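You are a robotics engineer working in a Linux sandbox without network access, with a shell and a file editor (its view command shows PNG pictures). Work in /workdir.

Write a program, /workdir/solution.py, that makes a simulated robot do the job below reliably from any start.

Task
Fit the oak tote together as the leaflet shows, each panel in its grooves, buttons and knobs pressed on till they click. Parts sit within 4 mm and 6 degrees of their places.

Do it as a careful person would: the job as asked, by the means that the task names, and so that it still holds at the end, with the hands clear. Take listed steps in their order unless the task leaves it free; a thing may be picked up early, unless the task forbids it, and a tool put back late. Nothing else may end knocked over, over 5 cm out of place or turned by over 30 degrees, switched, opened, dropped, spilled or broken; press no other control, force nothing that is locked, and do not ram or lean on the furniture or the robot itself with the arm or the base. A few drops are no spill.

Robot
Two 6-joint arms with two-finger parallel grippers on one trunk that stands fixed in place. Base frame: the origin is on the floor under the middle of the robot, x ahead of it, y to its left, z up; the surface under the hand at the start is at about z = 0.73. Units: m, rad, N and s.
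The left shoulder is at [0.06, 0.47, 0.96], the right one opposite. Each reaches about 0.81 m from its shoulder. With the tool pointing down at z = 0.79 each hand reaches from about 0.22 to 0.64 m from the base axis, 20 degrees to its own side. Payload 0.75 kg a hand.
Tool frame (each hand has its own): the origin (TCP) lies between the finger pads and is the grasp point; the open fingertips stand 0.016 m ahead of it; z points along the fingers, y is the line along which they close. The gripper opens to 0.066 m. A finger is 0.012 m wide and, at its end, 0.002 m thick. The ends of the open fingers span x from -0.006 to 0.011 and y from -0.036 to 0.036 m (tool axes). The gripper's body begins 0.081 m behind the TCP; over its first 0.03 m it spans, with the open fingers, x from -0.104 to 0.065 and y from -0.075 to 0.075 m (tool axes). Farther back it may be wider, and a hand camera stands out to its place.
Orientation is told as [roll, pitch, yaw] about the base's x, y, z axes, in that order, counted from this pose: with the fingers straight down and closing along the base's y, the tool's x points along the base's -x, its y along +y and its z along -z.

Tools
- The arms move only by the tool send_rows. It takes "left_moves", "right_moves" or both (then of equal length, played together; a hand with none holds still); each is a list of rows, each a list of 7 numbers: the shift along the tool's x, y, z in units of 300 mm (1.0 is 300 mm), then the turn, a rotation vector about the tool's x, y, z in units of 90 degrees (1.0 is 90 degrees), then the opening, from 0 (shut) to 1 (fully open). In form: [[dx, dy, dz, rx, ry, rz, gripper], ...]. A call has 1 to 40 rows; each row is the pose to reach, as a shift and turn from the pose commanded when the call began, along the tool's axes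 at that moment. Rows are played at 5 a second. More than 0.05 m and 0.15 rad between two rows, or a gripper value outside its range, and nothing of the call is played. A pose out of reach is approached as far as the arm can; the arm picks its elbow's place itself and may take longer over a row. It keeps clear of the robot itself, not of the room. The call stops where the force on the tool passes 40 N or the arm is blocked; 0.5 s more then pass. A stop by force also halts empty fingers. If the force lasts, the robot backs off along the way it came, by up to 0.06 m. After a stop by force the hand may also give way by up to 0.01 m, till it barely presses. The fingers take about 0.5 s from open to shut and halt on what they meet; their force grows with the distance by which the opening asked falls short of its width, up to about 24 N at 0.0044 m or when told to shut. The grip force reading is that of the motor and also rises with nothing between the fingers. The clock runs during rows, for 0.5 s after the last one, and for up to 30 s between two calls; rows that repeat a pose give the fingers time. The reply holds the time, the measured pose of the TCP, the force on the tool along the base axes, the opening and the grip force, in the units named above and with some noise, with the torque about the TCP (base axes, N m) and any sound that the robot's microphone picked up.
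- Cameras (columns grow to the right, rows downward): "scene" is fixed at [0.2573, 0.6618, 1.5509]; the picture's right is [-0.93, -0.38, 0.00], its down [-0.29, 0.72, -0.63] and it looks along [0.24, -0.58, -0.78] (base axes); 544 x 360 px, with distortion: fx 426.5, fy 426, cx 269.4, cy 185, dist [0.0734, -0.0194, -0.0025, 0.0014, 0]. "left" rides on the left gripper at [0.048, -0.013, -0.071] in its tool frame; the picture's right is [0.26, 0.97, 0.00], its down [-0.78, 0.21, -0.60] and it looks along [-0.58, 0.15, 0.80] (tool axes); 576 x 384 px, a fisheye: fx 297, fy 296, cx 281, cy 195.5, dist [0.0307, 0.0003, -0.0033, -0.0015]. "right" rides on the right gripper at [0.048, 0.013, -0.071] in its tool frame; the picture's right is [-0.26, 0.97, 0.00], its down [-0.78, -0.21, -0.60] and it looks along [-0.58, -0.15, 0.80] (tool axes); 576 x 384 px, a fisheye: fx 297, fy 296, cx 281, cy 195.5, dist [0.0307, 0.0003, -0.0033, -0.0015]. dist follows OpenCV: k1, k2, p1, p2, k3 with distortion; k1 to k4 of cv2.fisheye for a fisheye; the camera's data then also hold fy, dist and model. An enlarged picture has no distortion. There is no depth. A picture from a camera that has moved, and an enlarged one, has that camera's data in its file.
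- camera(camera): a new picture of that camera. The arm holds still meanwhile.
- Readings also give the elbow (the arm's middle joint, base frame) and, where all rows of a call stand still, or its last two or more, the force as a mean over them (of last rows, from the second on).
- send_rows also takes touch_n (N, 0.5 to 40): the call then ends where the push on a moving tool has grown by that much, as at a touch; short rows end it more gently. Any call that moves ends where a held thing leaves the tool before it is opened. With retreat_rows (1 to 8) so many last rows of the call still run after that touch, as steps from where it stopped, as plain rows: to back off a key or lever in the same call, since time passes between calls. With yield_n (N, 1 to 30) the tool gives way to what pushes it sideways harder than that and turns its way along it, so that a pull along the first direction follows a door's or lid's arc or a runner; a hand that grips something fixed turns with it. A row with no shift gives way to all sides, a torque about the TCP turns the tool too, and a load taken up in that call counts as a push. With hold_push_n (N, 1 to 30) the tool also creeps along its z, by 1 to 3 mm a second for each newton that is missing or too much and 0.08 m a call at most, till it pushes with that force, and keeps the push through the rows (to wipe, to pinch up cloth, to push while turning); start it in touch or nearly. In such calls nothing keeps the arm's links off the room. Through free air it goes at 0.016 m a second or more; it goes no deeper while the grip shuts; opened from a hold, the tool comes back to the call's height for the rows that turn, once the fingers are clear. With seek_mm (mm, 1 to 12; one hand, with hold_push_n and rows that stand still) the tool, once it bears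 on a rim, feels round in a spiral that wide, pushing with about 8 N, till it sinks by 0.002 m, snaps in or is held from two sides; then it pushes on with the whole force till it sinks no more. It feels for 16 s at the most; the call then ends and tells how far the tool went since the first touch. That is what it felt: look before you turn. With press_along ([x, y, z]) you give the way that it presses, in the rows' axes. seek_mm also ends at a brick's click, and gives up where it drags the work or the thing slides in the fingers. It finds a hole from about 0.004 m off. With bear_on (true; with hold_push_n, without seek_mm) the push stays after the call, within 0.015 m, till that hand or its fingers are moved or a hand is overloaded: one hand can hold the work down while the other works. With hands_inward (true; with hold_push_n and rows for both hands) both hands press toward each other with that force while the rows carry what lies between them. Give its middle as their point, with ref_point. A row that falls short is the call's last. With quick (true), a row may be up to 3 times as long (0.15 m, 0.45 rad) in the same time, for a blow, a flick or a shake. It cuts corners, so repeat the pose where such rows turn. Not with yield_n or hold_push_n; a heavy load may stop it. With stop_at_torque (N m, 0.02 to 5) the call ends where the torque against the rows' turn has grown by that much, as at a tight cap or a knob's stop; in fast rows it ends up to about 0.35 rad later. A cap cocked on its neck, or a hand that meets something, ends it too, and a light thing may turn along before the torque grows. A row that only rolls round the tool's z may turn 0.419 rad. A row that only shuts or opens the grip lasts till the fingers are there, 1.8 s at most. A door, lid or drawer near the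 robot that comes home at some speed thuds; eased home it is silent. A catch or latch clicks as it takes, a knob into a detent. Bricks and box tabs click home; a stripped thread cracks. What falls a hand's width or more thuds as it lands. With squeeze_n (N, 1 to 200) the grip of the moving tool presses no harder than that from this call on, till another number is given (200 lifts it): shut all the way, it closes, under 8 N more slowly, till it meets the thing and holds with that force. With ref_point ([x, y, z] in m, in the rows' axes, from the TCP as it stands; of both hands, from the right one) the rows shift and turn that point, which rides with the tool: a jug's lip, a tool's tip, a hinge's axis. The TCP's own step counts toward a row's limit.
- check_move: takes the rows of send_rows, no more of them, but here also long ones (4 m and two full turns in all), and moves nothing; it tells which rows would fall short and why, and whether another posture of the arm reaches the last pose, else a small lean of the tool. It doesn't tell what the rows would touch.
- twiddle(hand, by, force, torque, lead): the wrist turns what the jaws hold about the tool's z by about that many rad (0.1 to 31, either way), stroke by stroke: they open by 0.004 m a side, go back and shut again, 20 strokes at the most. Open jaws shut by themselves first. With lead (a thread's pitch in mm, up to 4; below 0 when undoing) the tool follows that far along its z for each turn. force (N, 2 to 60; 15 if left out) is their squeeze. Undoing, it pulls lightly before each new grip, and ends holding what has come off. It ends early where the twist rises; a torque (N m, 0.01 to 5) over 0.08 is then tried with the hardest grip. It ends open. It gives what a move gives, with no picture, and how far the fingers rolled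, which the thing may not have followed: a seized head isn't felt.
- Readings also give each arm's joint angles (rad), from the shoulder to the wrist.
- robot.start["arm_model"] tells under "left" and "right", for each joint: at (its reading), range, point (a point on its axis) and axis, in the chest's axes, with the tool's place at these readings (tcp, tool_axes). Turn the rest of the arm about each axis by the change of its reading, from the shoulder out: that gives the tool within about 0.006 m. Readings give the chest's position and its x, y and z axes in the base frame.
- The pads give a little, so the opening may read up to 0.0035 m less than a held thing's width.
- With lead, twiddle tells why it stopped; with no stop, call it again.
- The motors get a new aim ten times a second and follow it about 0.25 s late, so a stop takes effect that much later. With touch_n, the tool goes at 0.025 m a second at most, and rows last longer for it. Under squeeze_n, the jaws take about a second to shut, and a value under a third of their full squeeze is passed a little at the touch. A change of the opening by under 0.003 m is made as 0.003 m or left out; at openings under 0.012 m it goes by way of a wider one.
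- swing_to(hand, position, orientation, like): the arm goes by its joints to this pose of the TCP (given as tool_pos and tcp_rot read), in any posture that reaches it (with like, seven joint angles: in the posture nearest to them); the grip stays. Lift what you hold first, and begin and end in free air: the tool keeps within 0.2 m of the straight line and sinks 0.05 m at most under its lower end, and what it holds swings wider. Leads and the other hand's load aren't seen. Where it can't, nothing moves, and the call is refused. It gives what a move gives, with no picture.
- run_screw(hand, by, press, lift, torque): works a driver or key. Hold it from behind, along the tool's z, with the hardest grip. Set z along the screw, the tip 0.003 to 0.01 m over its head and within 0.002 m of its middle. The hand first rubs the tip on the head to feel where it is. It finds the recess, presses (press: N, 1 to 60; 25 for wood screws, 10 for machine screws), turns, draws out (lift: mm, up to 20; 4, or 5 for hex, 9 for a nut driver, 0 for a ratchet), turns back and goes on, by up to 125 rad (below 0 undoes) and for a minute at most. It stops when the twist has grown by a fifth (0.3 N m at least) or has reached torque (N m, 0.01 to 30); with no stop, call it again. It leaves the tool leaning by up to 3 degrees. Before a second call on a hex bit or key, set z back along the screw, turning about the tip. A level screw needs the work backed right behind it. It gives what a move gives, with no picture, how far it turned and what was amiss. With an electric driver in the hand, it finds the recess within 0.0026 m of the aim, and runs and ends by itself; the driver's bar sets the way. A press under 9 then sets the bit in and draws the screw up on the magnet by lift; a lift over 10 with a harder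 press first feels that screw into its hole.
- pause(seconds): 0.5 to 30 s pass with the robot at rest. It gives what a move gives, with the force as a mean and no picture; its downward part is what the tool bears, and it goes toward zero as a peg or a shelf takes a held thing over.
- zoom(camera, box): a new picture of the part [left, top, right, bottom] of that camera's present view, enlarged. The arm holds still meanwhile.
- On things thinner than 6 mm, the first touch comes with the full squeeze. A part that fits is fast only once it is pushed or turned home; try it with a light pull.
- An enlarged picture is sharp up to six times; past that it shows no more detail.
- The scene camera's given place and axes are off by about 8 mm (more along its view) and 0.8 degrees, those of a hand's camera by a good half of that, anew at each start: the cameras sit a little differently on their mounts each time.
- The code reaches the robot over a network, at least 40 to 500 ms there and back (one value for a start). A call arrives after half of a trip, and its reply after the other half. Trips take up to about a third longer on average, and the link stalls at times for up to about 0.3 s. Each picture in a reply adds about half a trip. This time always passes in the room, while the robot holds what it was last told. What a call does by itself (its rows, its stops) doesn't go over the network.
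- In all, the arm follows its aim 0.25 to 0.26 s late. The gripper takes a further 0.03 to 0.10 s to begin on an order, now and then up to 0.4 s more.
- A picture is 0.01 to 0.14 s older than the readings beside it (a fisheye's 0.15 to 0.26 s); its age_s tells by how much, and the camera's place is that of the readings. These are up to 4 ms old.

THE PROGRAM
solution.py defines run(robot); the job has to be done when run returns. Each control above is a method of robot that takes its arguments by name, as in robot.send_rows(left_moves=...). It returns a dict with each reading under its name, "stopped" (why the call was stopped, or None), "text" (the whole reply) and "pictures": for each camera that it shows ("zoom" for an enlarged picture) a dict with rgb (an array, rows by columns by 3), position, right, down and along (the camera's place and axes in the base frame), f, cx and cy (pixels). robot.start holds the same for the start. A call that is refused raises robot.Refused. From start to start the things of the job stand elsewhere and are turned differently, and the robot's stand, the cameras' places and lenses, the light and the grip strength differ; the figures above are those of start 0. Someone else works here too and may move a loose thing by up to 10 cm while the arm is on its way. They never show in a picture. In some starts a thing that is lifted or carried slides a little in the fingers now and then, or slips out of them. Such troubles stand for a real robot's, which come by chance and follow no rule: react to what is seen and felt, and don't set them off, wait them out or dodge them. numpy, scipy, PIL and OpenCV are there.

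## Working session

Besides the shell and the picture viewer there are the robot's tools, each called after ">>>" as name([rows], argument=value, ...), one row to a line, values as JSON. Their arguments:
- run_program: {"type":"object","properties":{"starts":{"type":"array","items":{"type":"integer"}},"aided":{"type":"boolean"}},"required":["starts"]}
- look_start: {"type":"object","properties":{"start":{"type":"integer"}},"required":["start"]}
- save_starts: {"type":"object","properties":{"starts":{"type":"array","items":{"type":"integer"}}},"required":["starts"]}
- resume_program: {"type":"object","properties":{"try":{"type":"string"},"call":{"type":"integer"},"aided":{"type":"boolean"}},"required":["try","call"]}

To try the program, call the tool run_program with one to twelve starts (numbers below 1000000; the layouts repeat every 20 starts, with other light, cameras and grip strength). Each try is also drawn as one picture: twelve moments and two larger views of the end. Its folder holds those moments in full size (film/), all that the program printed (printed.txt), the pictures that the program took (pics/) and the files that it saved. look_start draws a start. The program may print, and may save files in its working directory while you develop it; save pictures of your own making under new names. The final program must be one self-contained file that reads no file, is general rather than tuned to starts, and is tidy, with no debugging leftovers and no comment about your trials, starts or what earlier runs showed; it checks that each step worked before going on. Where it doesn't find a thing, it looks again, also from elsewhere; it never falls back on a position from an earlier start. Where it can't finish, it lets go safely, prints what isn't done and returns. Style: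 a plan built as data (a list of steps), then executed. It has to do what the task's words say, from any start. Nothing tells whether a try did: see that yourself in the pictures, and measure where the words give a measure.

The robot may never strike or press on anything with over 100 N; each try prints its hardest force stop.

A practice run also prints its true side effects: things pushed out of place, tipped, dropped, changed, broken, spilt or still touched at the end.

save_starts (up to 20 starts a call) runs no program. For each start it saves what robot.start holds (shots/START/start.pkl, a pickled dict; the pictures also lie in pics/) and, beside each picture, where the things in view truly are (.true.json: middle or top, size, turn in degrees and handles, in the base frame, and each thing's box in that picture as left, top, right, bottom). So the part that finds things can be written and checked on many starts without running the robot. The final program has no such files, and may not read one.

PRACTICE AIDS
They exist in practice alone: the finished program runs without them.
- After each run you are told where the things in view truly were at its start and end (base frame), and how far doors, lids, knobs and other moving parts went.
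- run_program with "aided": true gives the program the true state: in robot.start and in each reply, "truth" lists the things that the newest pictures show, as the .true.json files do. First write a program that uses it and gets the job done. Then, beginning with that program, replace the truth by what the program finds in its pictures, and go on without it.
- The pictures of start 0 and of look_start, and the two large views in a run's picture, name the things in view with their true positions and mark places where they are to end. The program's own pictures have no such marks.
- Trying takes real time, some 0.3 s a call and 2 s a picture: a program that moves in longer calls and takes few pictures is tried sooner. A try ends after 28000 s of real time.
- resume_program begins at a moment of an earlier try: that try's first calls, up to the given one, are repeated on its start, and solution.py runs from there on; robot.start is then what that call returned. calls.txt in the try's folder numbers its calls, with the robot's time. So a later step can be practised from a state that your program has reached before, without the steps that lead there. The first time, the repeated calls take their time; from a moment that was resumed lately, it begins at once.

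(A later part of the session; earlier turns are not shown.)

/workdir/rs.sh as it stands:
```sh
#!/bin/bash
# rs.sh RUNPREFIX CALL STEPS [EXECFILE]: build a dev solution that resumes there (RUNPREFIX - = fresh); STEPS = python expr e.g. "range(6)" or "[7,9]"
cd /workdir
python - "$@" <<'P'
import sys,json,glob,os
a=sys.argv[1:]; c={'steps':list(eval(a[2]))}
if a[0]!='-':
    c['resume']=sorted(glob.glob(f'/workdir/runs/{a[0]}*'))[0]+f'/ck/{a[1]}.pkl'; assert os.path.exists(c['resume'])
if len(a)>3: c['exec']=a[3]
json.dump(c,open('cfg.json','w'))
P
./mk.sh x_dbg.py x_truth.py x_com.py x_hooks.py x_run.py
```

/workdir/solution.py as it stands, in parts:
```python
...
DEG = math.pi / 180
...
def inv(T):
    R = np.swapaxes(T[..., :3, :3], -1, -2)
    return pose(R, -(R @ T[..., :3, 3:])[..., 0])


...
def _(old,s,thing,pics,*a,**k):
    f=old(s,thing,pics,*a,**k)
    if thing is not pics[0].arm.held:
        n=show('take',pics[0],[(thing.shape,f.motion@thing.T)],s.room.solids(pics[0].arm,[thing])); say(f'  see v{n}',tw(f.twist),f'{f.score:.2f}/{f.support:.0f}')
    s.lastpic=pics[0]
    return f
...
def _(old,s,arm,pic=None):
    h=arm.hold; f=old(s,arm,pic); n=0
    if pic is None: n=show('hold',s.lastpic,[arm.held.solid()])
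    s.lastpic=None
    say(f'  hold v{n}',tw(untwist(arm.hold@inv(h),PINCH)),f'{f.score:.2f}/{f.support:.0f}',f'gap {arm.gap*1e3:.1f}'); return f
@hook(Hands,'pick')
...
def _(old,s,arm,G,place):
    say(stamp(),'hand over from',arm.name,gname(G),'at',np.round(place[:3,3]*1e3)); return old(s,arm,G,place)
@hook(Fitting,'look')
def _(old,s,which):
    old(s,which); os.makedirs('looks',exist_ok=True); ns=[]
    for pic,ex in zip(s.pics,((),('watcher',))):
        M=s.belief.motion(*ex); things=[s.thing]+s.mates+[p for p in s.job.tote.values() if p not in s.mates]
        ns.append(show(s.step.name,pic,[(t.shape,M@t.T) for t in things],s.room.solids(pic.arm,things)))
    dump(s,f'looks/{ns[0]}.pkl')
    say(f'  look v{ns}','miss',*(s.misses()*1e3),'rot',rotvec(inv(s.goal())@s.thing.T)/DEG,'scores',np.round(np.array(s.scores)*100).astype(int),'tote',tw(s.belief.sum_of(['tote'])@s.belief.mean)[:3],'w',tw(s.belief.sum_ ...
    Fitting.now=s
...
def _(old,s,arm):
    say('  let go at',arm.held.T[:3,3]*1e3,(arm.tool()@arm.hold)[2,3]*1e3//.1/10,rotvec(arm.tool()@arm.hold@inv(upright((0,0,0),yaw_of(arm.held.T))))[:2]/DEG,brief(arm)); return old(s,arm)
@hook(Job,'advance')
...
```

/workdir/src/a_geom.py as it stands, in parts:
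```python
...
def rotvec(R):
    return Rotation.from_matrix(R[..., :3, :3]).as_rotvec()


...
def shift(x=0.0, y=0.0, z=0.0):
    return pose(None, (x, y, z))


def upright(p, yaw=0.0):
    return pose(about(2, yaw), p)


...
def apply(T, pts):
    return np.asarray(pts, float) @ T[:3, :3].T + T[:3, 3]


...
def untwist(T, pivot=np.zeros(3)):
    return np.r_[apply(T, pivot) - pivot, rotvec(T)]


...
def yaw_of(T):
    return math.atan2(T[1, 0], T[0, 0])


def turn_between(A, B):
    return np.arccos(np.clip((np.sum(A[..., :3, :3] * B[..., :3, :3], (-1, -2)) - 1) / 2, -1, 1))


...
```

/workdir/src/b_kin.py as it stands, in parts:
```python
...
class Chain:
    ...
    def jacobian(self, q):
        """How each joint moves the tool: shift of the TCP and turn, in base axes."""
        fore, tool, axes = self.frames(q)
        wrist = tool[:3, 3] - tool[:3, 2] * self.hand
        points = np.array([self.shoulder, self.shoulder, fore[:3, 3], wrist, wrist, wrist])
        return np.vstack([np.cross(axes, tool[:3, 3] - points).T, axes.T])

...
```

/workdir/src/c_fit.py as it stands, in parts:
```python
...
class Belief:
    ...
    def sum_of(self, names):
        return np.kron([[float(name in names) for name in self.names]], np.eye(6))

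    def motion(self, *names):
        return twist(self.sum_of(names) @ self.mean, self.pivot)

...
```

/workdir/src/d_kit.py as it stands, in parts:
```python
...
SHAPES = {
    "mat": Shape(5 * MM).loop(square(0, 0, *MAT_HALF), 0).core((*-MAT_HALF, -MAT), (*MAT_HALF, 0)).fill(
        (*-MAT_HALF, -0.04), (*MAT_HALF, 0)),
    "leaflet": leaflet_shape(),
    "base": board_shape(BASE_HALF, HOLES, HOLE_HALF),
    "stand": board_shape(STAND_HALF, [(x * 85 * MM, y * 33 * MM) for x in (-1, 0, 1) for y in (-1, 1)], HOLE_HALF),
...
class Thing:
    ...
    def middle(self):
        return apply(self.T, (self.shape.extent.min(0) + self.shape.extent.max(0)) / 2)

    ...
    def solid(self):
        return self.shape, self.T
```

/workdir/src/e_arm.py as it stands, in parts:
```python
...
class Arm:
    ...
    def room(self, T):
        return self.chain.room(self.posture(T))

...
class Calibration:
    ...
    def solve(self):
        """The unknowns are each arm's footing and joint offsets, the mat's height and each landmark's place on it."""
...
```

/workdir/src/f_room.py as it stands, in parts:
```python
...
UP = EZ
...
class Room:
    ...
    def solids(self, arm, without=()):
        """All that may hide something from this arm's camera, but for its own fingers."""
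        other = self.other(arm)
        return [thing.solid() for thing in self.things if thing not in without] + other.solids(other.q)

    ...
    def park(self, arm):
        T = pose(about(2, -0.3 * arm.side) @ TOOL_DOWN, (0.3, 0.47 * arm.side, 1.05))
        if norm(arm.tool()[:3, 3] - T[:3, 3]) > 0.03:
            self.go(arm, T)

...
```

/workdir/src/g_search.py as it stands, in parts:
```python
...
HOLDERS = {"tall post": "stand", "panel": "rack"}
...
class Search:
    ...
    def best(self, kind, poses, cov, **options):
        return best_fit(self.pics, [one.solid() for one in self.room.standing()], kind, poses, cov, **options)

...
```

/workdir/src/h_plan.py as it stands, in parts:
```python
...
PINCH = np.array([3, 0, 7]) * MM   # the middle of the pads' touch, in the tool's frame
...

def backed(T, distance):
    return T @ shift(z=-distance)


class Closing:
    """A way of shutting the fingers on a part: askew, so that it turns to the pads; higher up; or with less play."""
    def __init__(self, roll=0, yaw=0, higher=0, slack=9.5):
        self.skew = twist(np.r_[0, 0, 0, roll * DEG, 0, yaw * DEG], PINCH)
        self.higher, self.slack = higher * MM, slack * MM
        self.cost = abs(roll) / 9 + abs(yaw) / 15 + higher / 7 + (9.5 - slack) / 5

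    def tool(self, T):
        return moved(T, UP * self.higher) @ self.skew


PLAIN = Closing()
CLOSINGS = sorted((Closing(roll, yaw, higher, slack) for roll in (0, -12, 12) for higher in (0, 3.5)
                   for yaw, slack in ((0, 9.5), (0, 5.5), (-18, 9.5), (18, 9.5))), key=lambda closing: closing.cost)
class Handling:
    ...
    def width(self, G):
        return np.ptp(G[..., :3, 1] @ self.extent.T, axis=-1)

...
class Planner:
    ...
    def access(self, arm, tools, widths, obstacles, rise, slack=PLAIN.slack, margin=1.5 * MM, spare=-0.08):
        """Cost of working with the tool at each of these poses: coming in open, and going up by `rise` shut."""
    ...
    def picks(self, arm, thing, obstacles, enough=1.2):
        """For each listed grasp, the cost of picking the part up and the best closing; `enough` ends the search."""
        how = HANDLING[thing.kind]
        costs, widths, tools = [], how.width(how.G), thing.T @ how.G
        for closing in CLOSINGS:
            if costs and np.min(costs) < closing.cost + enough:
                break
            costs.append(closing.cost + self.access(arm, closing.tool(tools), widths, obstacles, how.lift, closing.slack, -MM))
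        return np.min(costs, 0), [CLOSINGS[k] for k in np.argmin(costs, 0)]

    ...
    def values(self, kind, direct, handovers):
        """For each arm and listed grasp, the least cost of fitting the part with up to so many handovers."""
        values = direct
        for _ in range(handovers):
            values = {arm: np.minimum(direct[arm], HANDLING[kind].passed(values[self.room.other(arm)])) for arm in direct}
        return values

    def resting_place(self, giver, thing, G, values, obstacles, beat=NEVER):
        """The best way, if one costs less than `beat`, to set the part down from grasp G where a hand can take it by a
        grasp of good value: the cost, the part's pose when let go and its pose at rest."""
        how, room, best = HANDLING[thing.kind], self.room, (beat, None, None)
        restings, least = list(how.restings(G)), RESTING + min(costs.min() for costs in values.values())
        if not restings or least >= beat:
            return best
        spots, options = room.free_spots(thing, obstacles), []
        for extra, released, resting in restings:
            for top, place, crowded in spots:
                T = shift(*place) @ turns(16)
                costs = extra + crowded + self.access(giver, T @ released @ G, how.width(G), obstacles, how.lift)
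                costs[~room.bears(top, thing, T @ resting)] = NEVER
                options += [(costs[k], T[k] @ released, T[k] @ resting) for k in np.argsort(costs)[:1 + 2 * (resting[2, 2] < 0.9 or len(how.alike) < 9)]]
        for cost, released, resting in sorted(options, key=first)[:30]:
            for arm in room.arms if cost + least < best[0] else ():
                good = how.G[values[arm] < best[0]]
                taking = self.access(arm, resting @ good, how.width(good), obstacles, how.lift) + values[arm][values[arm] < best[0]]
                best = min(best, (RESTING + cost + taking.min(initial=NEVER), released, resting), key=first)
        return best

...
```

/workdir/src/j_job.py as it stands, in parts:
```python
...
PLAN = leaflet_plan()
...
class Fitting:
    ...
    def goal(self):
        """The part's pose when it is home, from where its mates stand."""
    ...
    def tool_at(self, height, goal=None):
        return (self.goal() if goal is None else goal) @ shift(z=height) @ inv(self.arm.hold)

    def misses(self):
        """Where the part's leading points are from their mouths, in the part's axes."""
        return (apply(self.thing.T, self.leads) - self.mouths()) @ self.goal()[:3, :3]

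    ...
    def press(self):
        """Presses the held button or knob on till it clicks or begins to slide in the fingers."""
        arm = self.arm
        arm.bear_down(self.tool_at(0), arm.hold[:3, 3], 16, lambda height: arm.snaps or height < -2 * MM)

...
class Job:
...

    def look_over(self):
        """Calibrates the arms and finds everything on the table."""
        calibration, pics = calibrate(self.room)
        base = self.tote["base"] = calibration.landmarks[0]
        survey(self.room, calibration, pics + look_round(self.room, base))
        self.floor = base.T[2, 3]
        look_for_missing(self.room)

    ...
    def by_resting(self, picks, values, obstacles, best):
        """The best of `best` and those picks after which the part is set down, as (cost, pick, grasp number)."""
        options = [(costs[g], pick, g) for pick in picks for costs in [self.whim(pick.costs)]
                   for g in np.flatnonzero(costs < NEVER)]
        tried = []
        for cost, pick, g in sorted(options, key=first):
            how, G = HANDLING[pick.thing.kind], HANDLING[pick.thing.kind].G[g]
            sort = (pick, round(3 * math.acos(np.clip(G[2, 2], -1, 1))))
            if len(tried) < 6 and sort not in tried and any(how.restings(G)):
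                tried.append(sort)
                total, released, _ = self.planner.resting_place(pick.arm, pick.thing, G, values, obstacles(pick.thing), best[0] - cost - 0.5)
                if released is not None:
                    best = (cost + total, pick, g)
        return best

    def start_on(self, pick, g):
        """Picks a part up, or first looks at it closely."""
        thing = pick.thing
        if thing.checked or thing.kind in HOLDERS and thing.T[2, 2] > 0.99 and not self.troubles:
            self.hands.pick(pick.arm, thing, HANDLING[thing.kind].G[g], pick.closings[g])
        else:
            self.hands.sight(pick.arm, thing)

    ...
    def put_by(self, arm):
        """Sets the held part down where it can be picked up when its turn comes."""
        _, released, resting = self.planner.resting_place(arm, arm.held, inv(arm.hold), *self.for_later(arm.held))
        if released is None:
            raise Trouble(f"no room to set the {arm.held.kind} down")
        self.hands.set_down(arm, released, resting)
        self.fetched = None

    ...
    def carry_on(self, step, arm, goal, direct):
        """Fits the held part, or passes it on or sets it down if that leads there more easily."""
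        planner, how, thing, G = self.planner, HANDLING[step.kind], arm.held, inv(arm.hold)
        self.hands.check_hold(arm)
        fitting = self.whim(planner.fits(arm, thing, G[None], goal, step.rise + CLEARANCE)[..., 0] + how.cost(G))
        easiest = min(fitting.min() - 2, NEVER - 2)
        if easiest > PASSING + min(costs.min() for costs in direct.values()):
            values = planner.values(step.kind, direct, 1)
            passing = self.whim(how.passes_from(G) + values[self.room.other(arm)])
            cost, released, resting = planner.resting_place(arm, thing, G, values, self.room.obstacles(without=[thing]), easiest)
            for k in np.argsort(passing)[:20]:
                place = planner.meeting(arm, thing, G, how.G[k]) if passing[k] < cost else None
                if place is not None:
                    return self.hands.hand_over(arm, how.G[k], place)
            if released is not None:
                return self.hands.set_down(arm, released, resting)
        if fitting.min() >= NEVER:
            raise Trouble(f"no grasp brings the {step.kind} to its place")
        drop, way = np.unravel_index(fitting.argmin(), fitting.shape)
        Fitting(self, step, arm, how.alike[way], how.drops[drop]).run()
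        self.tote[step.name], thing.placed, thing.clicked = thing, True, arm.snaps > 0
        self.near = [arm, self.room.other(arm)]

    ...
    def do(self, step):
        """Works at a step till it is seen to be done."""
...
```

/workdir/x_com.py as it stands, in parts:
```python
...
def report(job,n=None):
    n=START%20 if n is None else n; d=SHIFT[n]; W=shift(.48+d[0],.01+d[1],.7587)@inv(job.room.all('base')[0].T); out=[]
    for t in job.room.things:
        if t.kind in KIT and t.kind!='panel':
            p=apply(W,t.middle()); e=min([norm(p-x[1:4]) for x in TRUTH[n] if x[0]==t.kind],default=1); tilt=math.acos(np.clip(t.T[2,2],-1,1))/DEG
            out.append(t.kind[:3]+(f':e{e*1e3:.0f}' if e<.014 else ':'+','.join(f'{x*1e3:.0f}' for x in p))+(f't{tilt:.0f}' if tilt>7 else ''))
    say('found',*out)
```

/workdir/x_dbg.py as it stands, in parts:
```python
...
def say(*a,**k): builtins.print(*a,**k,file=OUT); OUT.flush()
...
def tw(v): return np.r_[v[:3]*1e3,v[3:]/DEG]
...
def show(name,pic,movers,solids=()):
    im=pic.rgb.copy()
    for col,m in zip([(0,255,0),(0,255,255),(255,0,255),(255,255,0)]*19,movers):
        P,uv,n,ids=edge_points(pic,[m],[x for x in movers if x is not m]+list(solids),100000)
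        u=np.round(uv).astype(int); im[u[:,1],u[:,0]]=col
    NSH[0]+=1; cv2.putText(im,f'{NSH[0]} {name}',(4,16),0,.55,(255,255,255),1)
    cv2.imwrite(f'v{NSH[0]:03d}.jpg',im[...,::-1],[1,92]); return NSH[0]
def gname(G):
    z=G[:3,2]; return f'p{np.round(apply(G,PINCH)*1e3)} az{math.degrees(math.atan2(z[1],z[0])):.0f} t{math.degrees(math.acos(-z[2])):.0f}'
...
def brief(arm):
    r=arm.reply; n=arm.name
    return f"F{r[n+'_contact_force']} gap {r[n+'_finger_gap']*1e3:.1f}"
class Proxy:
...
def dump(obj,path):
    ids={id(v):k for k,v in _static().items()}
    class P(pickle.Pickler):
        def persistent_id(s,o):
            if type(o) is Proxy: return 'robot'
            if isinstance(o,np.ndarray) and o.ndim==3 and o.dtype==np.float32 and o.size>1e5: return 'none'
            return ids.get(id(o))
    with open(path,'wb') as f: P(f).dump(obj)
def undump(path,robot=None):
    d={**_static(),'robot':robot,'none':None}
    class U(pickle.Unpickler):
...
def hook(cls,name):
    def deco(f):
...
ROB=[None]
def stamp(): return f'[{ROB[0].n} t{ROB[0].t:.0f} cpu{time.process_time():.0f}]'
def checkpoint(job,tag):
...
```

```bash
cd /workdir; export OMP_NUM_THREADS=1 OPENBLAS_NUM_THREADS=1; python - <<'E'
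def sub(path, old, new, cnt=1):
    s=open(path).read(); assert s.count(old)>=1,(path,old); open(path,'w').write(s.replace(old,new,cnt))
p='src/h_plan.py'
sub(p,"self.cost = abs(roll) / 9 + abs(yaw) / 15 + higher / 7 + (9.5 - slack) / 5","self.askew = bool(roll or yaw)\n        self.cost = abs(roll) / 5 + abs(yaw) / 8 + higher / 7 + (9.5 - slack) / 5")
sub(p,"PLAIN = Closing()\n","PLAIN, RAISED = Closing(), Closing(higher=3.5)\n")
sub(p,'''        costs, widths, tools = [], how.width(how.G), thing.T @ how.G
        for closing in CLOSINGS:
''','''        costs, widths, tools = [], how.width(how.G), thing.T @ how.G
        for closing in itertools.takewhile(lambda closing: not (closing.askew and in_holder(thing)), CLOSINGS):
''')
sub(p,'''                good = how.G[values[arm] < best[0]]
                taking = self.access(arm, resting @ good, how.width(good), obstacles, how.lift) + values[arm][values[arm] < best[0]]
''','''                good = values[arm] < best[0]
                tools, widths = RAISED.tool(resting @ how.G[good]), how.width(how.G[good])
                taking = self.access(arm, tools, widths, obstacles, how.lift) + values[arm][good]
''')
sub(p,'''def backed(T, distance):''','''def in_holder(thing):
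    return thing.kind in HOLDERS and thing.T[2, 2] > 0.99


def backed(T, distance):''')
sub('src/j_job.py',"if thing.checked or thing.kind in HOLDERS and thing.T[2, 2] > 0.99 and not self.troubles:","if thing.checked or in_holder(thing) and not self.troubles:")
E
(python t_dry.py $(seq 0 2 19) > tmp/d1.txt 2>&1 & python t_dry.py $(seq 1 2 19) > tmp/d2.txt 2>&1; wait); cat tmp/d1.txt tmp/d2.txt | sort -n
```

```text
0 50s 5: L(0,35)t45 REST[301 115 757] R(0,35)t25 > | 13: L(0,12)t0 REST[301 115 741] R(0,12)t30^ >
1 40s 5: L(0,55)t45 REST[301  63 756] R(0,35)t25 >
2 42s 6: R(40,25)t82 PASS(0,16)t55 > drop24 room0.07 | 8: R(-40,16)t15 > drop34 | 15: R(0,12)t30 skew[ 0. 18.]^ >
3 51s 1: R(0,122)t65 room0.03 > | 6: R(0,25)t15 > drop44 gap2.5 | 15: L(0,12)t40^ REST[346  24 759] R(0,12)t0 > | 16: L(-58,0)t90 skew[-12.   0.]^| PASS(0,0)t15 >
4 41s 0: FETCH knob R(0,15)t30^ REST[353  29 739] L(0,65)t78 PASS(0,122)t45 > | 3: R(0,55)t35 PASS(0,14)t140 PASS(0,35)t25 > | 5: L(0,35)t45 REST[394  89 756] R(0,35)t35 > | 6: R(40,25)t82 PASS(-40,16)t55 > drop34 room0.06 | 7: R(14,25)t45 > drop12 | 13: L(0,12)t10^ REST[354  89 739] R(0,12)t30^ > | 15: L(0,12)t40^ REST[354  89 739] R(0,12)t30^ >
5 38s 3: L(0,55)t25 REST[ 352 -117  756] R(0,35)t25 > | 6: R(40,25)t82 PASS(-14,16)t55 > drop34 room0.08 | 7: R(-14,16)t45 > drop24 | 15: L(0,12)t0 REST[349  83 740] R(0,12)t30^ >
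6 33s 5: L(0,14)t0 REST[349  82 755] R(0,35)t25 > | 6: R(40,25)t82 PASS(-28,16)t55 > drop34 room0.10 | 7: R(14,25)t45 > drop12 | 15: L(0,12)t20^ REST[349  92 739] R(0,12)t30^ >
7 38s 5: L(0,35)t45 REST[350  96 756] R(0,35)t25 > | 6: R(40,25)t82 PASS(-28,16)t55 > drop34 room0.09 | 7: R(0,16)t45 > drop24 | 13: L(0,12)t0^ REST[350  96 740] R(0,12)t30^ > | 15: L(0,12)t0^ REST[350  96 740] R(0,12)t30^ >
8 60s 0: FETCH corner post R(0,55)t35 REST[304 -56 756] L(0,30)t65 PASS(0,95)t25 > | 2: FETCH button L(0,12)t40^ REST[348 165 759] L(0,35)t45 > | 5: L(0,55)t15 REST[304   4 756] R(0,35)t25 > | 6: R(40,25)t82 PASS(0,16)t55 > drop24 room0.06 | 15: L(0,12)t20^ REST[304   4 740] R(0,12)t0 > | 18: R(0,11)t145^ REST[ 304 -169  753]lying L(0,15)t50^ >
9 39s 3: L(0,55)t0 REST[336  55 756] R(0,35)t25 > | 5: L(0,55)t15 REST[336  55 756] R(0,35)t15 > | 13: L(0,12)t0 REST[296  75 740] R(0,12)t20^ >
10 47s 3: L(0,35)t45 REST[295  32 755] R(0,35)t25 > | 4: L(0,55)t55 REST[295  32 755] L(0,35)t25 > | 5: L(0,14)t128 skew[12. 18.]^ room0.03 PASS(0,35)t25 > | 6: R(40,25)t15 PASS(0,16)t55 > drop24 room0.08 | 8: R(0,16)t0 > drop34 | 13: L(0,12)t0 REST[295  32 739] R(0,12)t0 > | 15: L(0,12)t10^ REST[295  32 739] R(0,12)t0 >
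11 36s 3: L(0,35)t15 REST[302 -17 755] R(0,35)t25 > | 5: L(0,55)t30 skew[ 0. 18.] REST[302  23 755] R(0,35)t15 > | 7: R(0,25)t35 > room0.09
12 53s 0: FETCH corner post R(0,55)t55 skew[-12.   0.] REST[341 -68 755] L(0,65)t78 PASS(0,122)t45 > | 6: R(40,25)t82 PASS(-14,16)t55 > drop34 room0.09 | 7: R(14,25)t45 > drop12 | 12: FETCH knob R(0,11)t130^ room-0.08 REST[328 -68 752]lying L(0,12)t30 > | 15: L(0,12)t40^ REST[342   2 739] R(0,12)t0 >
13 40s 0: FETCH corner post L(0,55)t45 REST[323 -15 755] L(0,95)t45 > | 5: L(0,14)t15 REST[293 -46 755] R(0,35)t25 > | 13: L(0,12)t0 REST[293 -46 739] R(0,12)t10 >
14 46s 0: FETCH button L(0,12)t30^ REST[385 224 760] FETCH knob R(0,15)t40^ REST[350 -28 740] L(0,95)t45 > | 13: L(0,12)t0 REST[301 122 740] R(0,12)t30^ >
15 40s 7: R(14,16)t35 > drop24 | 13: L(0,12)t50 REST[ 306 -109  739]lean R(0,12)t10 >
16 47s 2: L(0,55)t45 > room0.07 | 6: R(-40,25)t15 PASS(40,16)t55 > drop34 room0.09 | 8: R(14,16)t15 > drop24 | 13: L(0,12)t20^ REST[340  75 758] R(0,12)t20^ > | 15: L(0,8)t65^ room0.04 REST[340  75 758]lean R(0,12)t20^ >
17 43s 0: FETCH button L(0,12)t40^ REST[433 282 759] FETCH corner post L(0,55)t45 room0.03 REST[350 109 755] L(0,122)t35 > | 3: L(0,35)t45 REST[351  69 755] R(0,55)t45 > | 5: L(0,55)t55 > room0.05 | 6: L(-28,25)t45 > drop24 | 7: R(40,25)t65 > drop44 room0.03 | 13: L(0,12)t0 REST[350 119 739] R(0,12)t40^ > | 17: R(0,15)t10 REST[351 -11 739] L(0,15)t30 > | 18: R(0,15)t40^ room-0.06 >
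18 40s 1: R(0,122)t65 room0.03 > | 2: R(0,55)t15 room-0.07 > | 3: R(0,55)t15 skew[-12.   0.] > | 6: R(0,25)t15 > drop44 gap2.5 | 13: R(0,12)t30^ room0.01 > | 15: L(0,12)t30^ REST[347  28 760] R(0,12)t0 >
19 40s 2: L(0,55)t45 > room0.07 | 5: L(0,55)t55 REST[348 -59 756] R(0,35)t25 > | 6: R(0,25)t0 PASS(-40,25)t65 > drop44 room-0.01 | 10: R(14,25)t45 > drop12 | 13: L(0,12)t10 REST[359 -19 739] R(0,12)t0 > | 15: L(0,12)t40^ REST[348 -59 739] R(0,12)t0 >
```

```bash
cd /workdir; cat > x_hooks.py <<'E'
@hook(Hands,'locate')
def _(old,s,thing,pics,*a,**k):
    f=old(s,thing,pics,*a,**k)
    if thing is not pics[0].arm.held:
        n=show('take',pics[0],[(thing.shape,f.motion@thing.T)],s.room.solids(pics[0].arm,[thing])); say(f'  see v{n}',tw(f.twist),f'{f.score:.2f}/{f.support:.0f}')
    s.lastpic=pics[0]
    return f
@hook(Hands,'inspect')
def _(old,s,arm,pic=None):
    h=arm.hold; f=old(s,arm,pic); n=0
    if pic is None: n=show('hold',s.lastpic,[arm.held.solid()])
    s.lastpic=None
    say(f'  hold v{n}',tw(untwist(arm.hold@inv(h),PINCH)),f'{f.score:.2f}/{f.support:.0f}',f'gap {arm.gap*1e3:.1f}'); return f
@hook(Hands,'pick')
def _(old,s,arm,thing,G,c):
    say(stamp(),'pick',arm.name,thing.kind,np.round(thing.T[:3,3]*1e3),gname(G),np.round(rotvec(c.skew)[[0,2]]/DEG) if c.askew else '','^'*(c.higher>0)+'|'*(c.slack<.009),f'room {arm.room(c.tool(thing.T@G)):.2f}'); return old(s,arm,thing,G,c)
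@hook(Arm,'grip')
def _(old,s,o,*a):
    if o==0: say('  shut',tw(untwist(s.tool()@inv(s.tool(s.want)),s.tool()[:3,3])),brief(s))
    return old(s,o,*a)
@hook(Hands,'hand_over')
def _(old,s,arm,G,place):
    say(stamp(),'hand over from',arm.name,gname(G),'at',np.round(place[:3,3]*1e3)); return old(s,arm,G,place)
@hook(Hands,'sight')
def _(old,s,arm,thing):
    T=thing.T; p=thing.middle()
    try: old(s,arm,thing)
    finally: say(stamp(),'sight',thing.kind,(thing.middle()-p)*1e3,f'{turn_between(T,thing.T)/DEG:.0f}deg tilt {math.acos(min(1,thing.T[2,2]))/DEG:.0f}',FITS[-1])
FITS=['']
_best_fit=best_fit
def best_fit(pics,solids,kind,*a,**k):
    score,T=_best_fit(pics,solids,kind,*a,**k)
    if sys._getframe(1).f_code.co_name in('sight','measure') and len(pics)>1:
        FITS.append(f'{score:.2f} v{[show(kind,p,[(SHAPES[kind],T)],solids) for p in pics]}')
    return score,T
@hook(Job,'measure')
def _(old,s,step):
    r=None
    try: r=old(s,step); return r
    finally: say(stamp(),'measure',None if r is None else tw(untwist(r)),FITS[-1],'clicked'*step.clicks*(step.name in s.tote and s.tote[step.name].clicked))
@hook(Fitting,'look')
def _(old,s,which):
    old(s,which); os.makedirs('looks',exist_ok=True); ns=[]
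    for pic,ex in zip(s.pics,((),('watcher',))):
        M=s.belief.motion(*ex); things=[s.thing]+s.mates+[p for p in s.job.tote.values() if p not in s.mates]
        ns.append(show(s.step.name,pic,[(t.shape,M@t.T) for t in things],s.room.solids(pic.arm,things)))
    dump(s,f'looks/{ns[0]}.pkl')
    say(f'  look v{ns}','miss',*(s.misses()*1e3),'rot',rotvec(inv(s.goal())@s.thing.T)/DEG,'sc',np.round(np.array(s.scores)*100).astype(int),'tote',tw(s.belief.sum_of(['tote'])@s.belief.mean)[:3],brief(s.arm))
    Fitting.now=s
def now(arm): return (*(Fitting.now.misses()*1e3),) if arm.held else ()
@hook(Arm,'edge_in')
def _(old,s,T,point,*a):
    n=ROB[0].n; old(s,T,point,*a); say('  edged',ROB[0].n-n,*now(s),tw(untwist(s.tool()@inv(T),apply(T,point))),brief(s))
@hook(Arm,'plunge')
def _(old,s,T,point,*a):
    n=ROB[0].n; r=old(s,T,point,*a); say('  plunged',ROB[0].n-n,*now(s),brief(s)); return r
@hook(Arm,'bear_down')
def _(old,s,T,point,most,done):
    log=[]; f0=np.array(s.reply[s.name+'_contact_force']); rec=[]
    def spy(h):
        d=(apply(s.tool(),point)-apply(T,point))*1e3; log.append(f"{d[0]:.1f},{d[1]:.1f},{d[2]:.1f}:{s.reply[s.name+'_contact_force'][2]-f0[2]:.0f}"+'*'*s.snaps)
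        rec.append((s.chain.solve(s.aim),s.q,s.reply[s.name+'_contact_force'],s.chain.jacobian(s.q))); return done(h)
    old(s,T,point,most,spy); say('  bore',*log); pickle.dump(rec,open(f'bore{ROB[0].n}.pkl','wb'))
@hook(Fitting,'seat')
def _(old,s):
    n=ROB[0].n; r=old(s); say('  seated',ROB[0].n-n,*((s.misses()+np.outer(s.heights,UP))*1e3),brief(s.arm)); return r
@hook(Fitting,'run')
def _(old,s):
    say(stamp(),'fit',s.arm.name,gname(shift(*-s.goal()[:3,3])@s.tool_at(0)),f'drop {s.drop*1e3:.0f} room {s.arm.room(s.tool_at(s.drop)):.2f}'); return old(s)
@hook(Hands,'set_down')
def _(old,s,arm,place,r):
    say(stamp(),'set down',arm.name,'at',np.round(place[:3,3]*1e3),'lying'*int(r[2,2]<.5),'lean'*int(turn_between(place,r)>.1)); return old(s,arm,place,r)
@hook(Hands,'push')
def _(old,s,thing,most,done):
    say(stamp(),'push',thing.kind,most); return old(s,thing,most,done)
@hook(Hands,'let_go')
def _(old,s,arm):
    T=arm.tool()@arm.hold; say('  let go at',T[:3,3]*1e3,rotvec(T@inv(upright((0,0,0),yaw_of(T))))[:2]/DEG,brief(arm)); return old(s,arm)
@hook(Job,'advance')
def _(old,s,step):
    checkpoint(s,step.name); return old(s,step)
@hook(Job,'look_over')
def _(old,s):
    old(s); report(s)
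@hook(Job,'do')
def _(old,s,step):
    say('STEP',PLAN.index(step),step.name); return old(s,step)
import sys
def print(*a): say('PRINT',stamp(),*a); builtins.print(*a)
E
cat > x_run.py <<'E'
def run(robot):
    import json
    cfg=json.load(open('/workdir/cfg.json')); ROB[0]=robot=Proxy(robot)
    if cfg.get('resume'):
        job=undump(cfg['resume'],robot); robot.n=int(os.path.basename(cfg['resume'])[:-4])
    else:
        job=Job(robot)
    try:
        if cfg.get('exec'): exec(open('/workdir/'+cfg['exec']).read(),globals(),{'job':job}); return
        if not job.tote: job.look_over()
        for k in cfg['steps']:
            if PLAN[k].name not in job.home: job.do(PLAN[k])
        checkpoint(job,'end')
        if len(job.home)==len(PLAN): job.finish()
        say('DONE',stamp())
    except Exception: say(traceback.format_exc()); builtins.print('EXC',stamp(),traceback.format_exc()[-200:])
E
cat >> src/j_job.py <<'E'

    def finish(self):
        """Sets down whatever a hand still holds, and takes both hands clear."""
        for arm in self.room.arms:
            self.room.park(arm)


def run(robot):
    job = Job(robot)
    try:
        job.look_over()
        for step in PLAN:
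            job.do(step)
    except (Trouble, robot.Refused) as trouble:
        print(f"Stopped: {trouble}. Not done:", ", ".join(step.name for step in PLAN if step.name not in job.home))
    job.finish()
E
./rs.sh - 0 "range(19)"
```

```text
02:03:45
```

>>> run_program(starts=[0,19])

```text
start 0: the program ran to its end; ended at 3126 s after 1197 calls; force stops 0; side effects: none; picture: runs/026_start0/film.png
truly, at the start (base frame, m): corner post middle [0.591, 0.397, 0.787], turned -169.0 degrees; corner post middle [0.593, 0.229, 0.787], turned 108.0 degrees; corner post middle [0.356, 0.16, 0.787], turned -177.0 degrees; corner post middle [0.533, 0.177, 0.787], turned -68.0 degrees; tall post middle [0.52, 0.225, 0.835], turned -90.0 degrees; tall post middle [0.52, 0.291, 0.835], turned -90.0 degrees; ply panel middle [0.335, -0.23, 0.778], turned -90.0 degrees; ply panel middle [0.381, -0.23, 0.778], turned -90.0 degrees; ply panel middle [0.427, -0.23, 0.778], turned -90.0 degrees; ply panel middle [0.473, -0.23, 0.778], turned -90.0 degrees; ply panel middle [0.519, -0.23, 0.778], turned -90.0 degrees; ply panel middle [0.565, -0.23, 0.778], turned -90.0 degrees; carrying bar middle [0.307, -0.034, 0.749], turned 59.0 degrees; red button middle [0.274, 0.323, 0.746], turned -153.0 degrees; red button middle [0.631, 0.167, 0.748], turned -100.0 degrees; red button middle [0.379, 0.342, 0.748], turned -111.0 degrees
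truly, at the end (base frame, m): corner post middle [0.539, -0.106, 0.791], turned 0.0 degrees; corner post middle [0.422, -0.106, 0.791], turned 0.0 degrees; corner post middle [0.538, 0.126, 0.791], turned 180.0 degrees; corner post middle [0.422, 0.126, 0.791], turned -90.0 degrees; tall post middle [0.422, 0.01, 0.835], turned -90.0 degrees; tall post middle [0.538, 0.01, 0.835], turned -90.0 degrees; ply panel middle [0.471, -0.105, 0.809], turned 103.0 degrees; ply panel middle [0.479, 0.127, 0.794], turned 0.0 degrees; ply panel middle [0.538, 0.069, 0.794], turned -90.0 degrees; ply panel middle [0.422, 0.069, 0.794], turned -90.0 degrees; ply panel middle [0.423, -0.047, 0.794], turned -90.0 degrees; ply panel middle [0.538, -0.047, 0.794], turned -90.0 degrees; carrying bar middle [0.307, -0.034, 0.749], turned 59.0 degrees; red button middle [0.273, 0.323, 0.745], turned -153.0 degrees; red button middle [0.631, 0.167, 0.748], turned -100.0 degrees; red button middle [0.379, 0.342, 0.748], turned -111.0 degrees
far right post: the left hand did not get hold of the corner post
far right post: the corner post is no longer where it was seen
right end panel: the panel is not in its place
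right end panel: no panel was to be seen
right end panel: no panel was to be seen
right end panel: no panel was to be seen
right end panel: no panel was to be seen
right end panel: no panel was to be seen
right end panel: no panel was to be seen
right end panel: no panel was to be seen
EXC [1197 t3126 cpu176]                                  ~~~~~~~~~~~~^^^^^^^^^^^^^^
  File "solution.py", line 2257, in pick_up
    raise Trouble(f"no {step.kind} was to be seen")
<run_path>.Trouble: no panel was to be seen

start 19: the program ran to its end; ended at 2066 s after 1058 calls; force stops 0; side effects: none; picture: runs/026_start19/film.png
truly, at the start (base frame, m): corner post middle [0.633, 0.285, 0.787], turned -86.0 degrees; corner post middle [0.331, -0.032, 0.787], turned -175.0 degrees; corner post middle [0.657, 0.138, 0.787], turned 110.0 degrees; corner post middle [0.618, 0.084, 0.787], turned -143.0 degrees; tall post middle [0.57, 0.125, 0.835], turned -90.0 degrees; tall post middle [0.57, 0.191, 0.835], turned -90.0 degrees; ply panel middle [0.385, -0.33, 0.778], turned -90.0 degrees; ply panel middle [0.431, -0.33, 0.778], turned -90.0 degrees; ply panel middle [0.477, -0.33, 0.778], turned -90.0 degrees; ply panel middle [0.523, -0.33, 0.778], turned -90.0 degrees; ply panel middle [0.569, -0.33, 0.778], turned -90.0 degrees; ply panel middle [0.615, -0.33, 0.778], turned -90.0 degrees; carrying bar middle [0.321, 0.132, 0.747], turned 100.0 degrees; red button middle [0.481, 0.321, 0.744], turned 108.0 degrees; red button middle [0.663, 0.209, 0.748], turned 14.0 degrees; red button middle [0.416, 0.269, 0.748], turned 97.0 degrees
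truly, at the end (base frame, m): corner post middle [0.589, -0.206, 0.791], turned 90.0 degrees; corner post middle [0.589, 0.026, 0.791], turned 180.0 degrees; corner post middle [0.401, -0.228, 0.752], turned 96.0 degrees; corner post middle [0.473, 0.026, 0.791], turned -92.0 degrees; tall post middle [0.589, -0.09, 0.835], turned 90.0 degrees; tall post middle [0.473, -0.09, 0.835], turned -90.0 degrees; ply panel middle [0.59, -0.147, 0.794], turned 90.0 degrees; ply panel middle [0.589, -0.032, 0.794], turned 90.0 degrees; ply panel middle [0.474, -0.147, 0.794], turned 91.0 degrees; ply panel middle [0.473, -0.032, 0.794], turned -89.0 degrees; ply panel middle [0.531, 0.026, 0.794], turned -180.0 degrees; ply panel middle [0.532, -0.205, 0.794], turned 179.0 degrees; carrying bar middle [0.32, 0.132, 0.746], turned 99.0 degrees; red button middle [0.589, 0.026, 0.84], turned -27.0 degrees; red button middle [0.463, -0.216, 0.768], turned 174.0 degrees; red button middle [0.473, 0.026, 0.84], turned -36.0 degrees
far left panel: the right hand was stopped: stopped in row 8 (right hand): the held thing left the tool; the commanded pose is now the measured one
near right button: the button is not in its place
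near right button: the button is not in its place
near right button: the button is not in its place
near right button: the button is not in its place
near right button: the button is not in its place
near right button: the button is not where it was seen
EXC [1058 t2066 cpu204]                ~~~^^^^^^^^
  File "solution.py", line 2373, in do
    raise Trouble(f"the {step.name} does not stay in its place")
<run_path>.Trouble: the near right button does not stay in its place
```

```bash
cd /workdir; grep -v -e 'hold v0' -e CHECKPOINT runs/026_start0/out.txt | cut -c1-200 | head -120
```

```text
found tal:e1 tal:e1 but:e0 but:e1t36 but:e1 but:651,258,743t21 kno:520,-385,752 kno:580,-316,751 bar:e0 cor:e0 cor:e1 cor:e1 cor:e1
STEP 0 far tall post
[62 t167 cpu52] pick left tall post [518. 292. 760.] p[ 0.  0. 65.] az180 t45   room 0.53
  see v1 [ 0.7 -0.2  0.4  0.2 -0.   1.1] 0.61/57
  shut [-0.7  0.  -0.3  0.1  0.2 -0. ] F[-2.7, 1.2, 2.6] gap 44.9
  hold v2 [-1.1  0.5 -0.7 -0.8  0.3 -0.7] 0.52/48 gap 25.2
[69 t212 cpu52] fit left p[-0.  0. 63.] az-91 t45 drop 0 room 0.14
  look v[3, 4] miss [-1.7 -2.3 13. ] rot [-1.   0.8 -1.9] sc [75 51 84 69] tote [-0.1  0.2  0.5] F[-0.4, 0.3, 3.3] gap 25.2
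  edged 0 [ 0.2 -0.9  2.8] [ 0.9  0.2  2.8 -0.1  0.1  0.3] F[11.4, -7.3, -1.6] gap 25.2
  plunged 2 [ 0.2  0.1 -5.5] F[0.6, -0.6, 3.2] gap 25.2
  look v[5, 6] miss [ 0.5  0.5 -5.9] rot [0.4 0.3 0. ] sc [70 57 77 66] tote [-0.2 -0.4  0.3] F[0.6, -0.6, 3.2] gap 25.2
  seated 3 [-0.6 -0.8  1.1] F[-7.7, 6.8, 8.0] gap 25.2
  let go at [537.3  10.7 761.8] [-0.4  0.1] F[-7.7, 6.8, 8.0] gap 25.2
[87 t245 cpu53] measure [ 0.1 -0.5  0.6  0.2  0.1  0.5] 0.60 v[7, 8] 
STEP 1 near tall post
[87 t245 cpu53] pick left tall post [518. 226. 761.] p[ 0.  0. 65.] az180 t45   room 0.50
  see v9 [ 1.  -0.6  0.2  0.3 -0.1  2.5] 0.62/59
  shut [-0.8 -0.3  0.2  0.2  0.1  0.2] F[-8.0, 3.1, 3.2] gap 46.1
  hold v10 [ 0.3  0.1 -0.2  1.3 -0.5  1.1] 0.53/47 gap 25.2
[94 t262 cpu54] fit left p[-0. -1. 65.] az-88 t44 drop 0 room 0.41
  look v[11, 12] miss [-0.3 -2.4 14.2] rot [-0.9 -0.   0. ] sc [71 54 64 61] tote [-0.1  0.   0.3] F[0.2, 0.2, 2.2] gap 25.2
  edged 3 [-0.8 -0.2  2.2] [ 0.2 -0.8  2.2  0.1 -0.2 -0.2] F[1.4, -1.5, 3.2] gap 25.2
  plunged 1 [ 1.3  0.2 -4.1] F[-3.1, 4.1, 4.2] gap 25.2
  look v[13, 14] miss [ 0.5  0.  -4.8] rot [-0.2  0.3  0.1] sc [73 56 61 62] tote [ 0.  -0.2  0.2] F[-3.1, 4.1, 4.2] gap 25.2
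  seated 2 [-0.5 -0.7  0.9] F[-4.9, 6.3, 5.2] gap 25.2
  let go at [421.   10.3 761.5] [-0.3 -0.3] F[-4.9, 6.3, 5.2] gap 25.2
[114 t301 cpu55] measure [-0.1 -0.1  0.5  0.1  0.1 -0. ] 0.58 v[15, 16] 
STEP 2 far left post
[120 t319 cpu56] sight corner post [ 0.4 -0.2  0.5] 1deg tilt 0 0.55 v[17, 18, 19]
[120 t319 cpu56] pick left corner post [355. 161. 757.] p[ 0.  0. 35.] az90 t15   room 0.40
  see v20 [-0.1  0.1 -0.4  0.2  0.  -0.2] 0.52/45
  shut [-0.2 -0.6  0.4  0.  -0.3 -0. ] F[-5.0, 5.0, 4.2] gap 44.9
  hold v21 [-0.4 -0.2 -1.1 -0.5  0.   0.3] 0.44/37 gap 25.2
[127 t336 cpu57] fit left p[ 0. -0. 34.] az-91 t15 drop 0 room 0.24
  look v[22, 23] miss [0.9 0.7 8. ] rot [0.9 0.4 0.6] sc [63 47 76 44] tote [-0.1  0.   0.5] F[0.6, -0.7, 1.5] gap 25.2
  edged 10 [-0.6 -0.1  1. ] [0.6 0.1 1.  0.3 0.3 0.4] F[11.1, -6.5, -0.8] gap 25.2
  plunged 2 [-0.7 -0.4 -5.5] F[5.0, -3.8, 3.3] gap 25.2
  look v[24, 25] miss [ 0.4 -1.  -5.8] rot [-1.2 -1.1  1.5] sc [77 61 60 43] tote [ 0.1  0.3 -0.1] F[5.0, -3.8, 3.3] gap 25.2
  seated 3 [-1.1  0.4  0.9] F[4.8, -1.0, 13.1] gap 25.2
  let go at [537.9 126.4 761.3] [-0.6  0.2] F[4.8, -1.0, 13.1] gap 25.2
[155 t379 cpu58] measure [-0.2  0.   0.5  0.2 -0.2 -0.3] 0.57 v[26, 27] 
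STEP 3 far right post
[161 t397 cpu58] sight corner post [ 0.4 -0.4 -0.2] 1deg tilt 0 0.50 v[28, 29, 30]
[161 t397 cpu59] pick left corner post [590. 397. 756.] p[ 0.  0. 14.] az90 t65   room 0.15
  see v31 [0.7 0.7 0.1 0.9 0.2 1.3] 0.65/45
  shut [ 5.4 19.1 11.9 -0.4 -0.   2.2] F[-13.6, 6.6, 21.6] gap 44.9
PRINT [168 t417 cpu59] far right post: the left hand did not get hold of the corner post
[170 t424 cpu59] sight corner post [0. 0. 0.] 0deg tilt 1 0.50 v[28, 29, 30]
PRINT [170 t424 cpu59] far right post: the corner post is no longer where it was seen
[184 t462 cpu63] sight corner post [ 0.5 -0.2 -0. ] 1deg tilt 89 0.49 v[32, 33, 34]
[184 t462 cpu64] pick left corner post [594. 375. 752.] p[ 0.  0. 14.] az0 t102  ^ room 0.19
  see v35 [ 0.4 -0.3  0.6  0.6 -0.1 -0.1] 0.45/31
  shut [-1.4 -0.8 -3.3 -0.1  0.1 -0.3] F[1.2, -0.1, 1.9] gap 44.7
  hold v36 [ 0.1  0.2 -0.4  0.2  0.2 -0.2] 0.41/27 gap 25.2
[191 t481 cpu64] hand over from left p[ 0.  0. 55.] az-90 t25 at [290.  39. 922.]
  see v37 [-0.5  1.4 -1.3 -0.2  0.2  0.7] 0.48/49
  shut [-0.1 -0.8 -0.2  0.2  0.1  0.2] F[-6.3, -7.2, 2.5] gap 44.9
  let go at [291.9  41.6 922. ] [80.8 50.5] F[-0.1, -2.9, 1.9] gap 25.2
  hold v38 [-2.6  0.1  1.9 -1.5  1.7 -0.4] 0.35/39 gap 25.2
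[203 t518 cpu65] fit right p[-3.  0. 56.] az-4 t27 drop 0 room 0.37
  look v[39, 40] miss [ 1.3 -1.7 11.6] rot [-0.7 -0.5 -0.4] sc [68 34 57 48] tote [-0.1  1.6  0.3] F[1.4, 1.7, 3.7] gap 25.2
  edged 4 [-0.  -0.6  3.1] [ 0.6 -0.   3.1  0.4 -0.1 -0.3] F[-3.3, -3.1, -1.4] gap 25.2
  plunged 2 [ 0.1  1.5 -5. ] F[-5.8, -5.6, 3.4] gap 25.2
  look v[41, 42] miss [-0.2  0.1 -4.1] rot [-1.   0.5 -0.4] sc [63 29 56 50] tote [-0.1  0.1  0.2] F[-5.8, -5.6, 3.4] gap 25.2
  seated 1 [0.2 0.2 0.2] F[-5.5, -5.2, 2.8] gap 25.2
  let go at [ 536.3 -103.4  760.8] [0.1 0.3] F[-5.5, -5.2, 2.8] gap 25.2
[223 t556 cpu66] measure [0.2 0.  0.9 0.1 0.1 0.3] 0.40 v[43, 44] 
STEP 4 near left post
[229 t572 cpu66] sight corner post [ 0.9 -0.5 -1.1] 0deg tilt 0 0.56 v[45, 46, 47]
[229 t572 cpu67] pick left corner post [532. 178. 757.] p[ 0.  0. 35.] az0 t25   room 0.46
  see v48 [-0.4 -0.1 -0.4  0.1  0.2 -0.7] 0.59/45
  shut [ 0.8 -0.5  0.5 -0.1 -0.3 -0. ] F[-9.2, 3.9, 3.1] gap 44.9
  hold v49 [-0.7  0.  -1.2  0.4  0.8 -0.5] 0.45/32 gap 25.2
[236 t589 cpu67] fit left p[-0. -1. 34.] az-89 t26 drop 0 room 0.45
  look v[50, 51] miss [-2.2 -0.9  9. ] rot [ 0.2 -0.6 -0.1] sc [61 62 56 61] tote [-0.  -2.3 -0.3] F[-0.9, 0.5, 3.1] gap 25.2
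  edged 2 [0.7 0.9 3.3] [ 0.9 -0.7  3.3 -0.  -0.1  0. ] F[-0.7, -0.2, 3.2] gap 25.2
  plunged 2 [-1.1  0.3 -6.5] F[-5.6, 3.8, 2.5] gap 25.2
  look v[52, 53] miss [-0.8 -0.2 -7.2] rot [-0.3 -0.  -0.2] sc [66 63 55 53] tote [ 0.1  0.  -0.1] F[-5.6, 3.8, 2.5] gap 25.2
  seated 2 [0.3 0.9 1. ] F[-3.2, 3.5, 10.5] gap 25.2
  let go at [421.8 126.  761.3] [-0.2 -0. ] F[-3.2, 3.5, 10.5] gap 25.2
[255 t621 cpu68] measure [-0.3  0.2  0.6  0.1  0.1  0.3] 0.55 v[54, 55] 
STEP 5 near right post
[261 t639 cpu70] sight corner post [ 0.4 -0.  -0.5] 0deg tilt 0 0.50 v[56, 57, 58]
[261 t639 cpu70] pick left corner post [592. 230. 756.] p[ 0.  0. 35.] az180 t45   room 0.35
  see v59 [ 0.  -0.8  1.4 -0.5  0.  -0.3] 0.44/44
  shut [-0.1 -0.8  1.6 -0.2  0.   0.1] F[-9.7, 2.5, 3.6] gap 44.9
  hold v60 [ 0.8 -0.1  0.   0.2 -0.1  0.4] 0.38/31 gap 25.2
[268 t656 cpu71] set down left at [301. 115. 757.]  
  hold v61 [-0.  -0.   0.1  0.   0.   0.1] 0.34/28 gap 25.2
  let go at [301.2 113.9 758.4] [-0.2  0.4] F[-6.8, 5.7, 9.7] gap 25.2
[285 t704 cpu72] sight corner post [-0.6  2.6 -0.3] 1deg tilt 0 0.48 v[62, 63, 64]
[285 t704 cpu72] pick right corner post [301. 116. 757.] p[ 0.  0. 35.] az0 t25   room 0.27
  see v65 [-0.8 -0.3  1.   0.4 -0.3 -0.3] 0.53/48
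  shut [ 0.7  0.1  2.1  0.2 -0.2 -0.1] F[-3.8, -9.8, 3.4] gap 44.9
  hold v66 [ 0.6  0.3  0.3 -0.8  0.9 -0.3] 0.39/34 gap 25.2
[292 t719 cpu72] fit right p[ 1. -0. 38.] az-2 t26 drop 0 room 0.48
  look v[67, 68] miss [ 0.9  1.3 10.4] rot [-0.1 -0.1 -0.6] sc [53 47 59 56] tote [-0.3  1.2 -0.1] F[-0.7, -0.2, 2.9] gap 25.2
  edged 3 [0.3 0.3 2.6] [0.2 0.3 2.6 0.  0.2 0.2] F[-1.9, -2.3, -0.7] gap 25.2
  plunged 2 [-0.1  0.4 -4.5] F[1.4, 1.5, 3.7] gap 25.2
  look v[69, 70] miss [-0.4  0.3 -4.2] rot [ 0.1  0.1 -0.3] sc [55 49 58 53] tote [-0.   0.6  0.5] F[1.4, 1.5, 3.7] gap 25.2
  seated 1 [-0.4  0.3  0.9] F[-0.4, 0.8, 2.8] gap 25.2
  let go at [ 420.  -103.7  761.9] [-0.2  0.1] F[-0.4, 0.8, 2.8] gap 25.2
[311 t753 cpu74] measure [-0.2 -0.   0.9  0.2 -0.   0.1] 0.53 v[71, 72] 
STEP 6 far left panel
[311 t753 cpu77] pick right panel [ 426. -228.  780.] p[40.  0. 25.] az180 t82   room 0.31
  see v73 [ 0.5  2.1 -0.2  0.3  0.1  0.2] 0.59/16
  shut [ 0.4 -0.2  0.7 -0.1 -0.1 -0.3] F[-2.4, -0.8, 3.5] gap 25.2
  hold v74 [ 1.2  0.2 -0.7  0.3 -0.3  0.2] 0.69/18 gap 4.9
[319 t779 cpu79] hand over from right p[ 0.  0. 25.] az0 t35 at [362. 110. 958.]
  see v75 [-0.2 -2.4 -0.8  0.5 -0.  -0.8] 0.55/20
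  shut [ 0.1  0.4 -1.5 -0.1 -0.2  0.1] F[-2.3, 0.9, 2.2] gap 24.4
  let go at [364.  107.5 961.4] [-22.6  35.8] F[-7.8, -10.0, -0.7] gap 4.9
  hold v76 [-0.4  0.2 -3.4 -0.  -0.5  0.1] 0.57/17 gap 4.9
[329 t804 cpu80] fit left p[-0. -1. 21.] az-90 t35 drop 0 room 0.25
  look v[77, 78] miss [ 0.6 -0.7  5.9] [ 1.   0.2 73.8] rot [0.  0.2 0.4] sc [62 64  0 52 43 68 59 49] tote [ 0.2 -1.6  0.3] F[5.6, -2.7, 1.0] gap 4.9
  edged 4 [-0.5 -0.3  2. ] [-0.1 -0.  70. ] [ 0.3 -0.5  2.  -0.2 -0.1  0.1] F[11.0, -5.7, 2.8] gap 4.9
  plunged 2 [-1.9 -1.1 -5.4] [-1.5 -0.5 62.5] F[-6.3, 3.3, 0.2] gap 4.9
  look v[79, 80] miss [-1.1 -0.7 -6. ] [-1.4  0.1 61.9] rot [0.3 0.3 0.4] sc [65 58  0 51 41 63 58 53] tote [-0.2 -0.2  0.5] F[-6.3, 3.3, 0.2] gap 4.9
  look v[81, 82] miss [ -0.4   0.1 -58. ] [-0.6  0.1 10. ] rot [ 0.1  0.2 -0.1] sc [63 58 45 53 52 63 52 60] tote [ 0.1 -0.1  0. ] F[-3.2, 1.9, 2.0] gap 4.9
  edged 8 [  0.7  -0.1 -70.2] [ 0.6  0.8 -1.6] [-0.8  0.6 -1.6  0.2  0.5  0.4] F[3.0, -2.6, -5.3] gap 4.9
```

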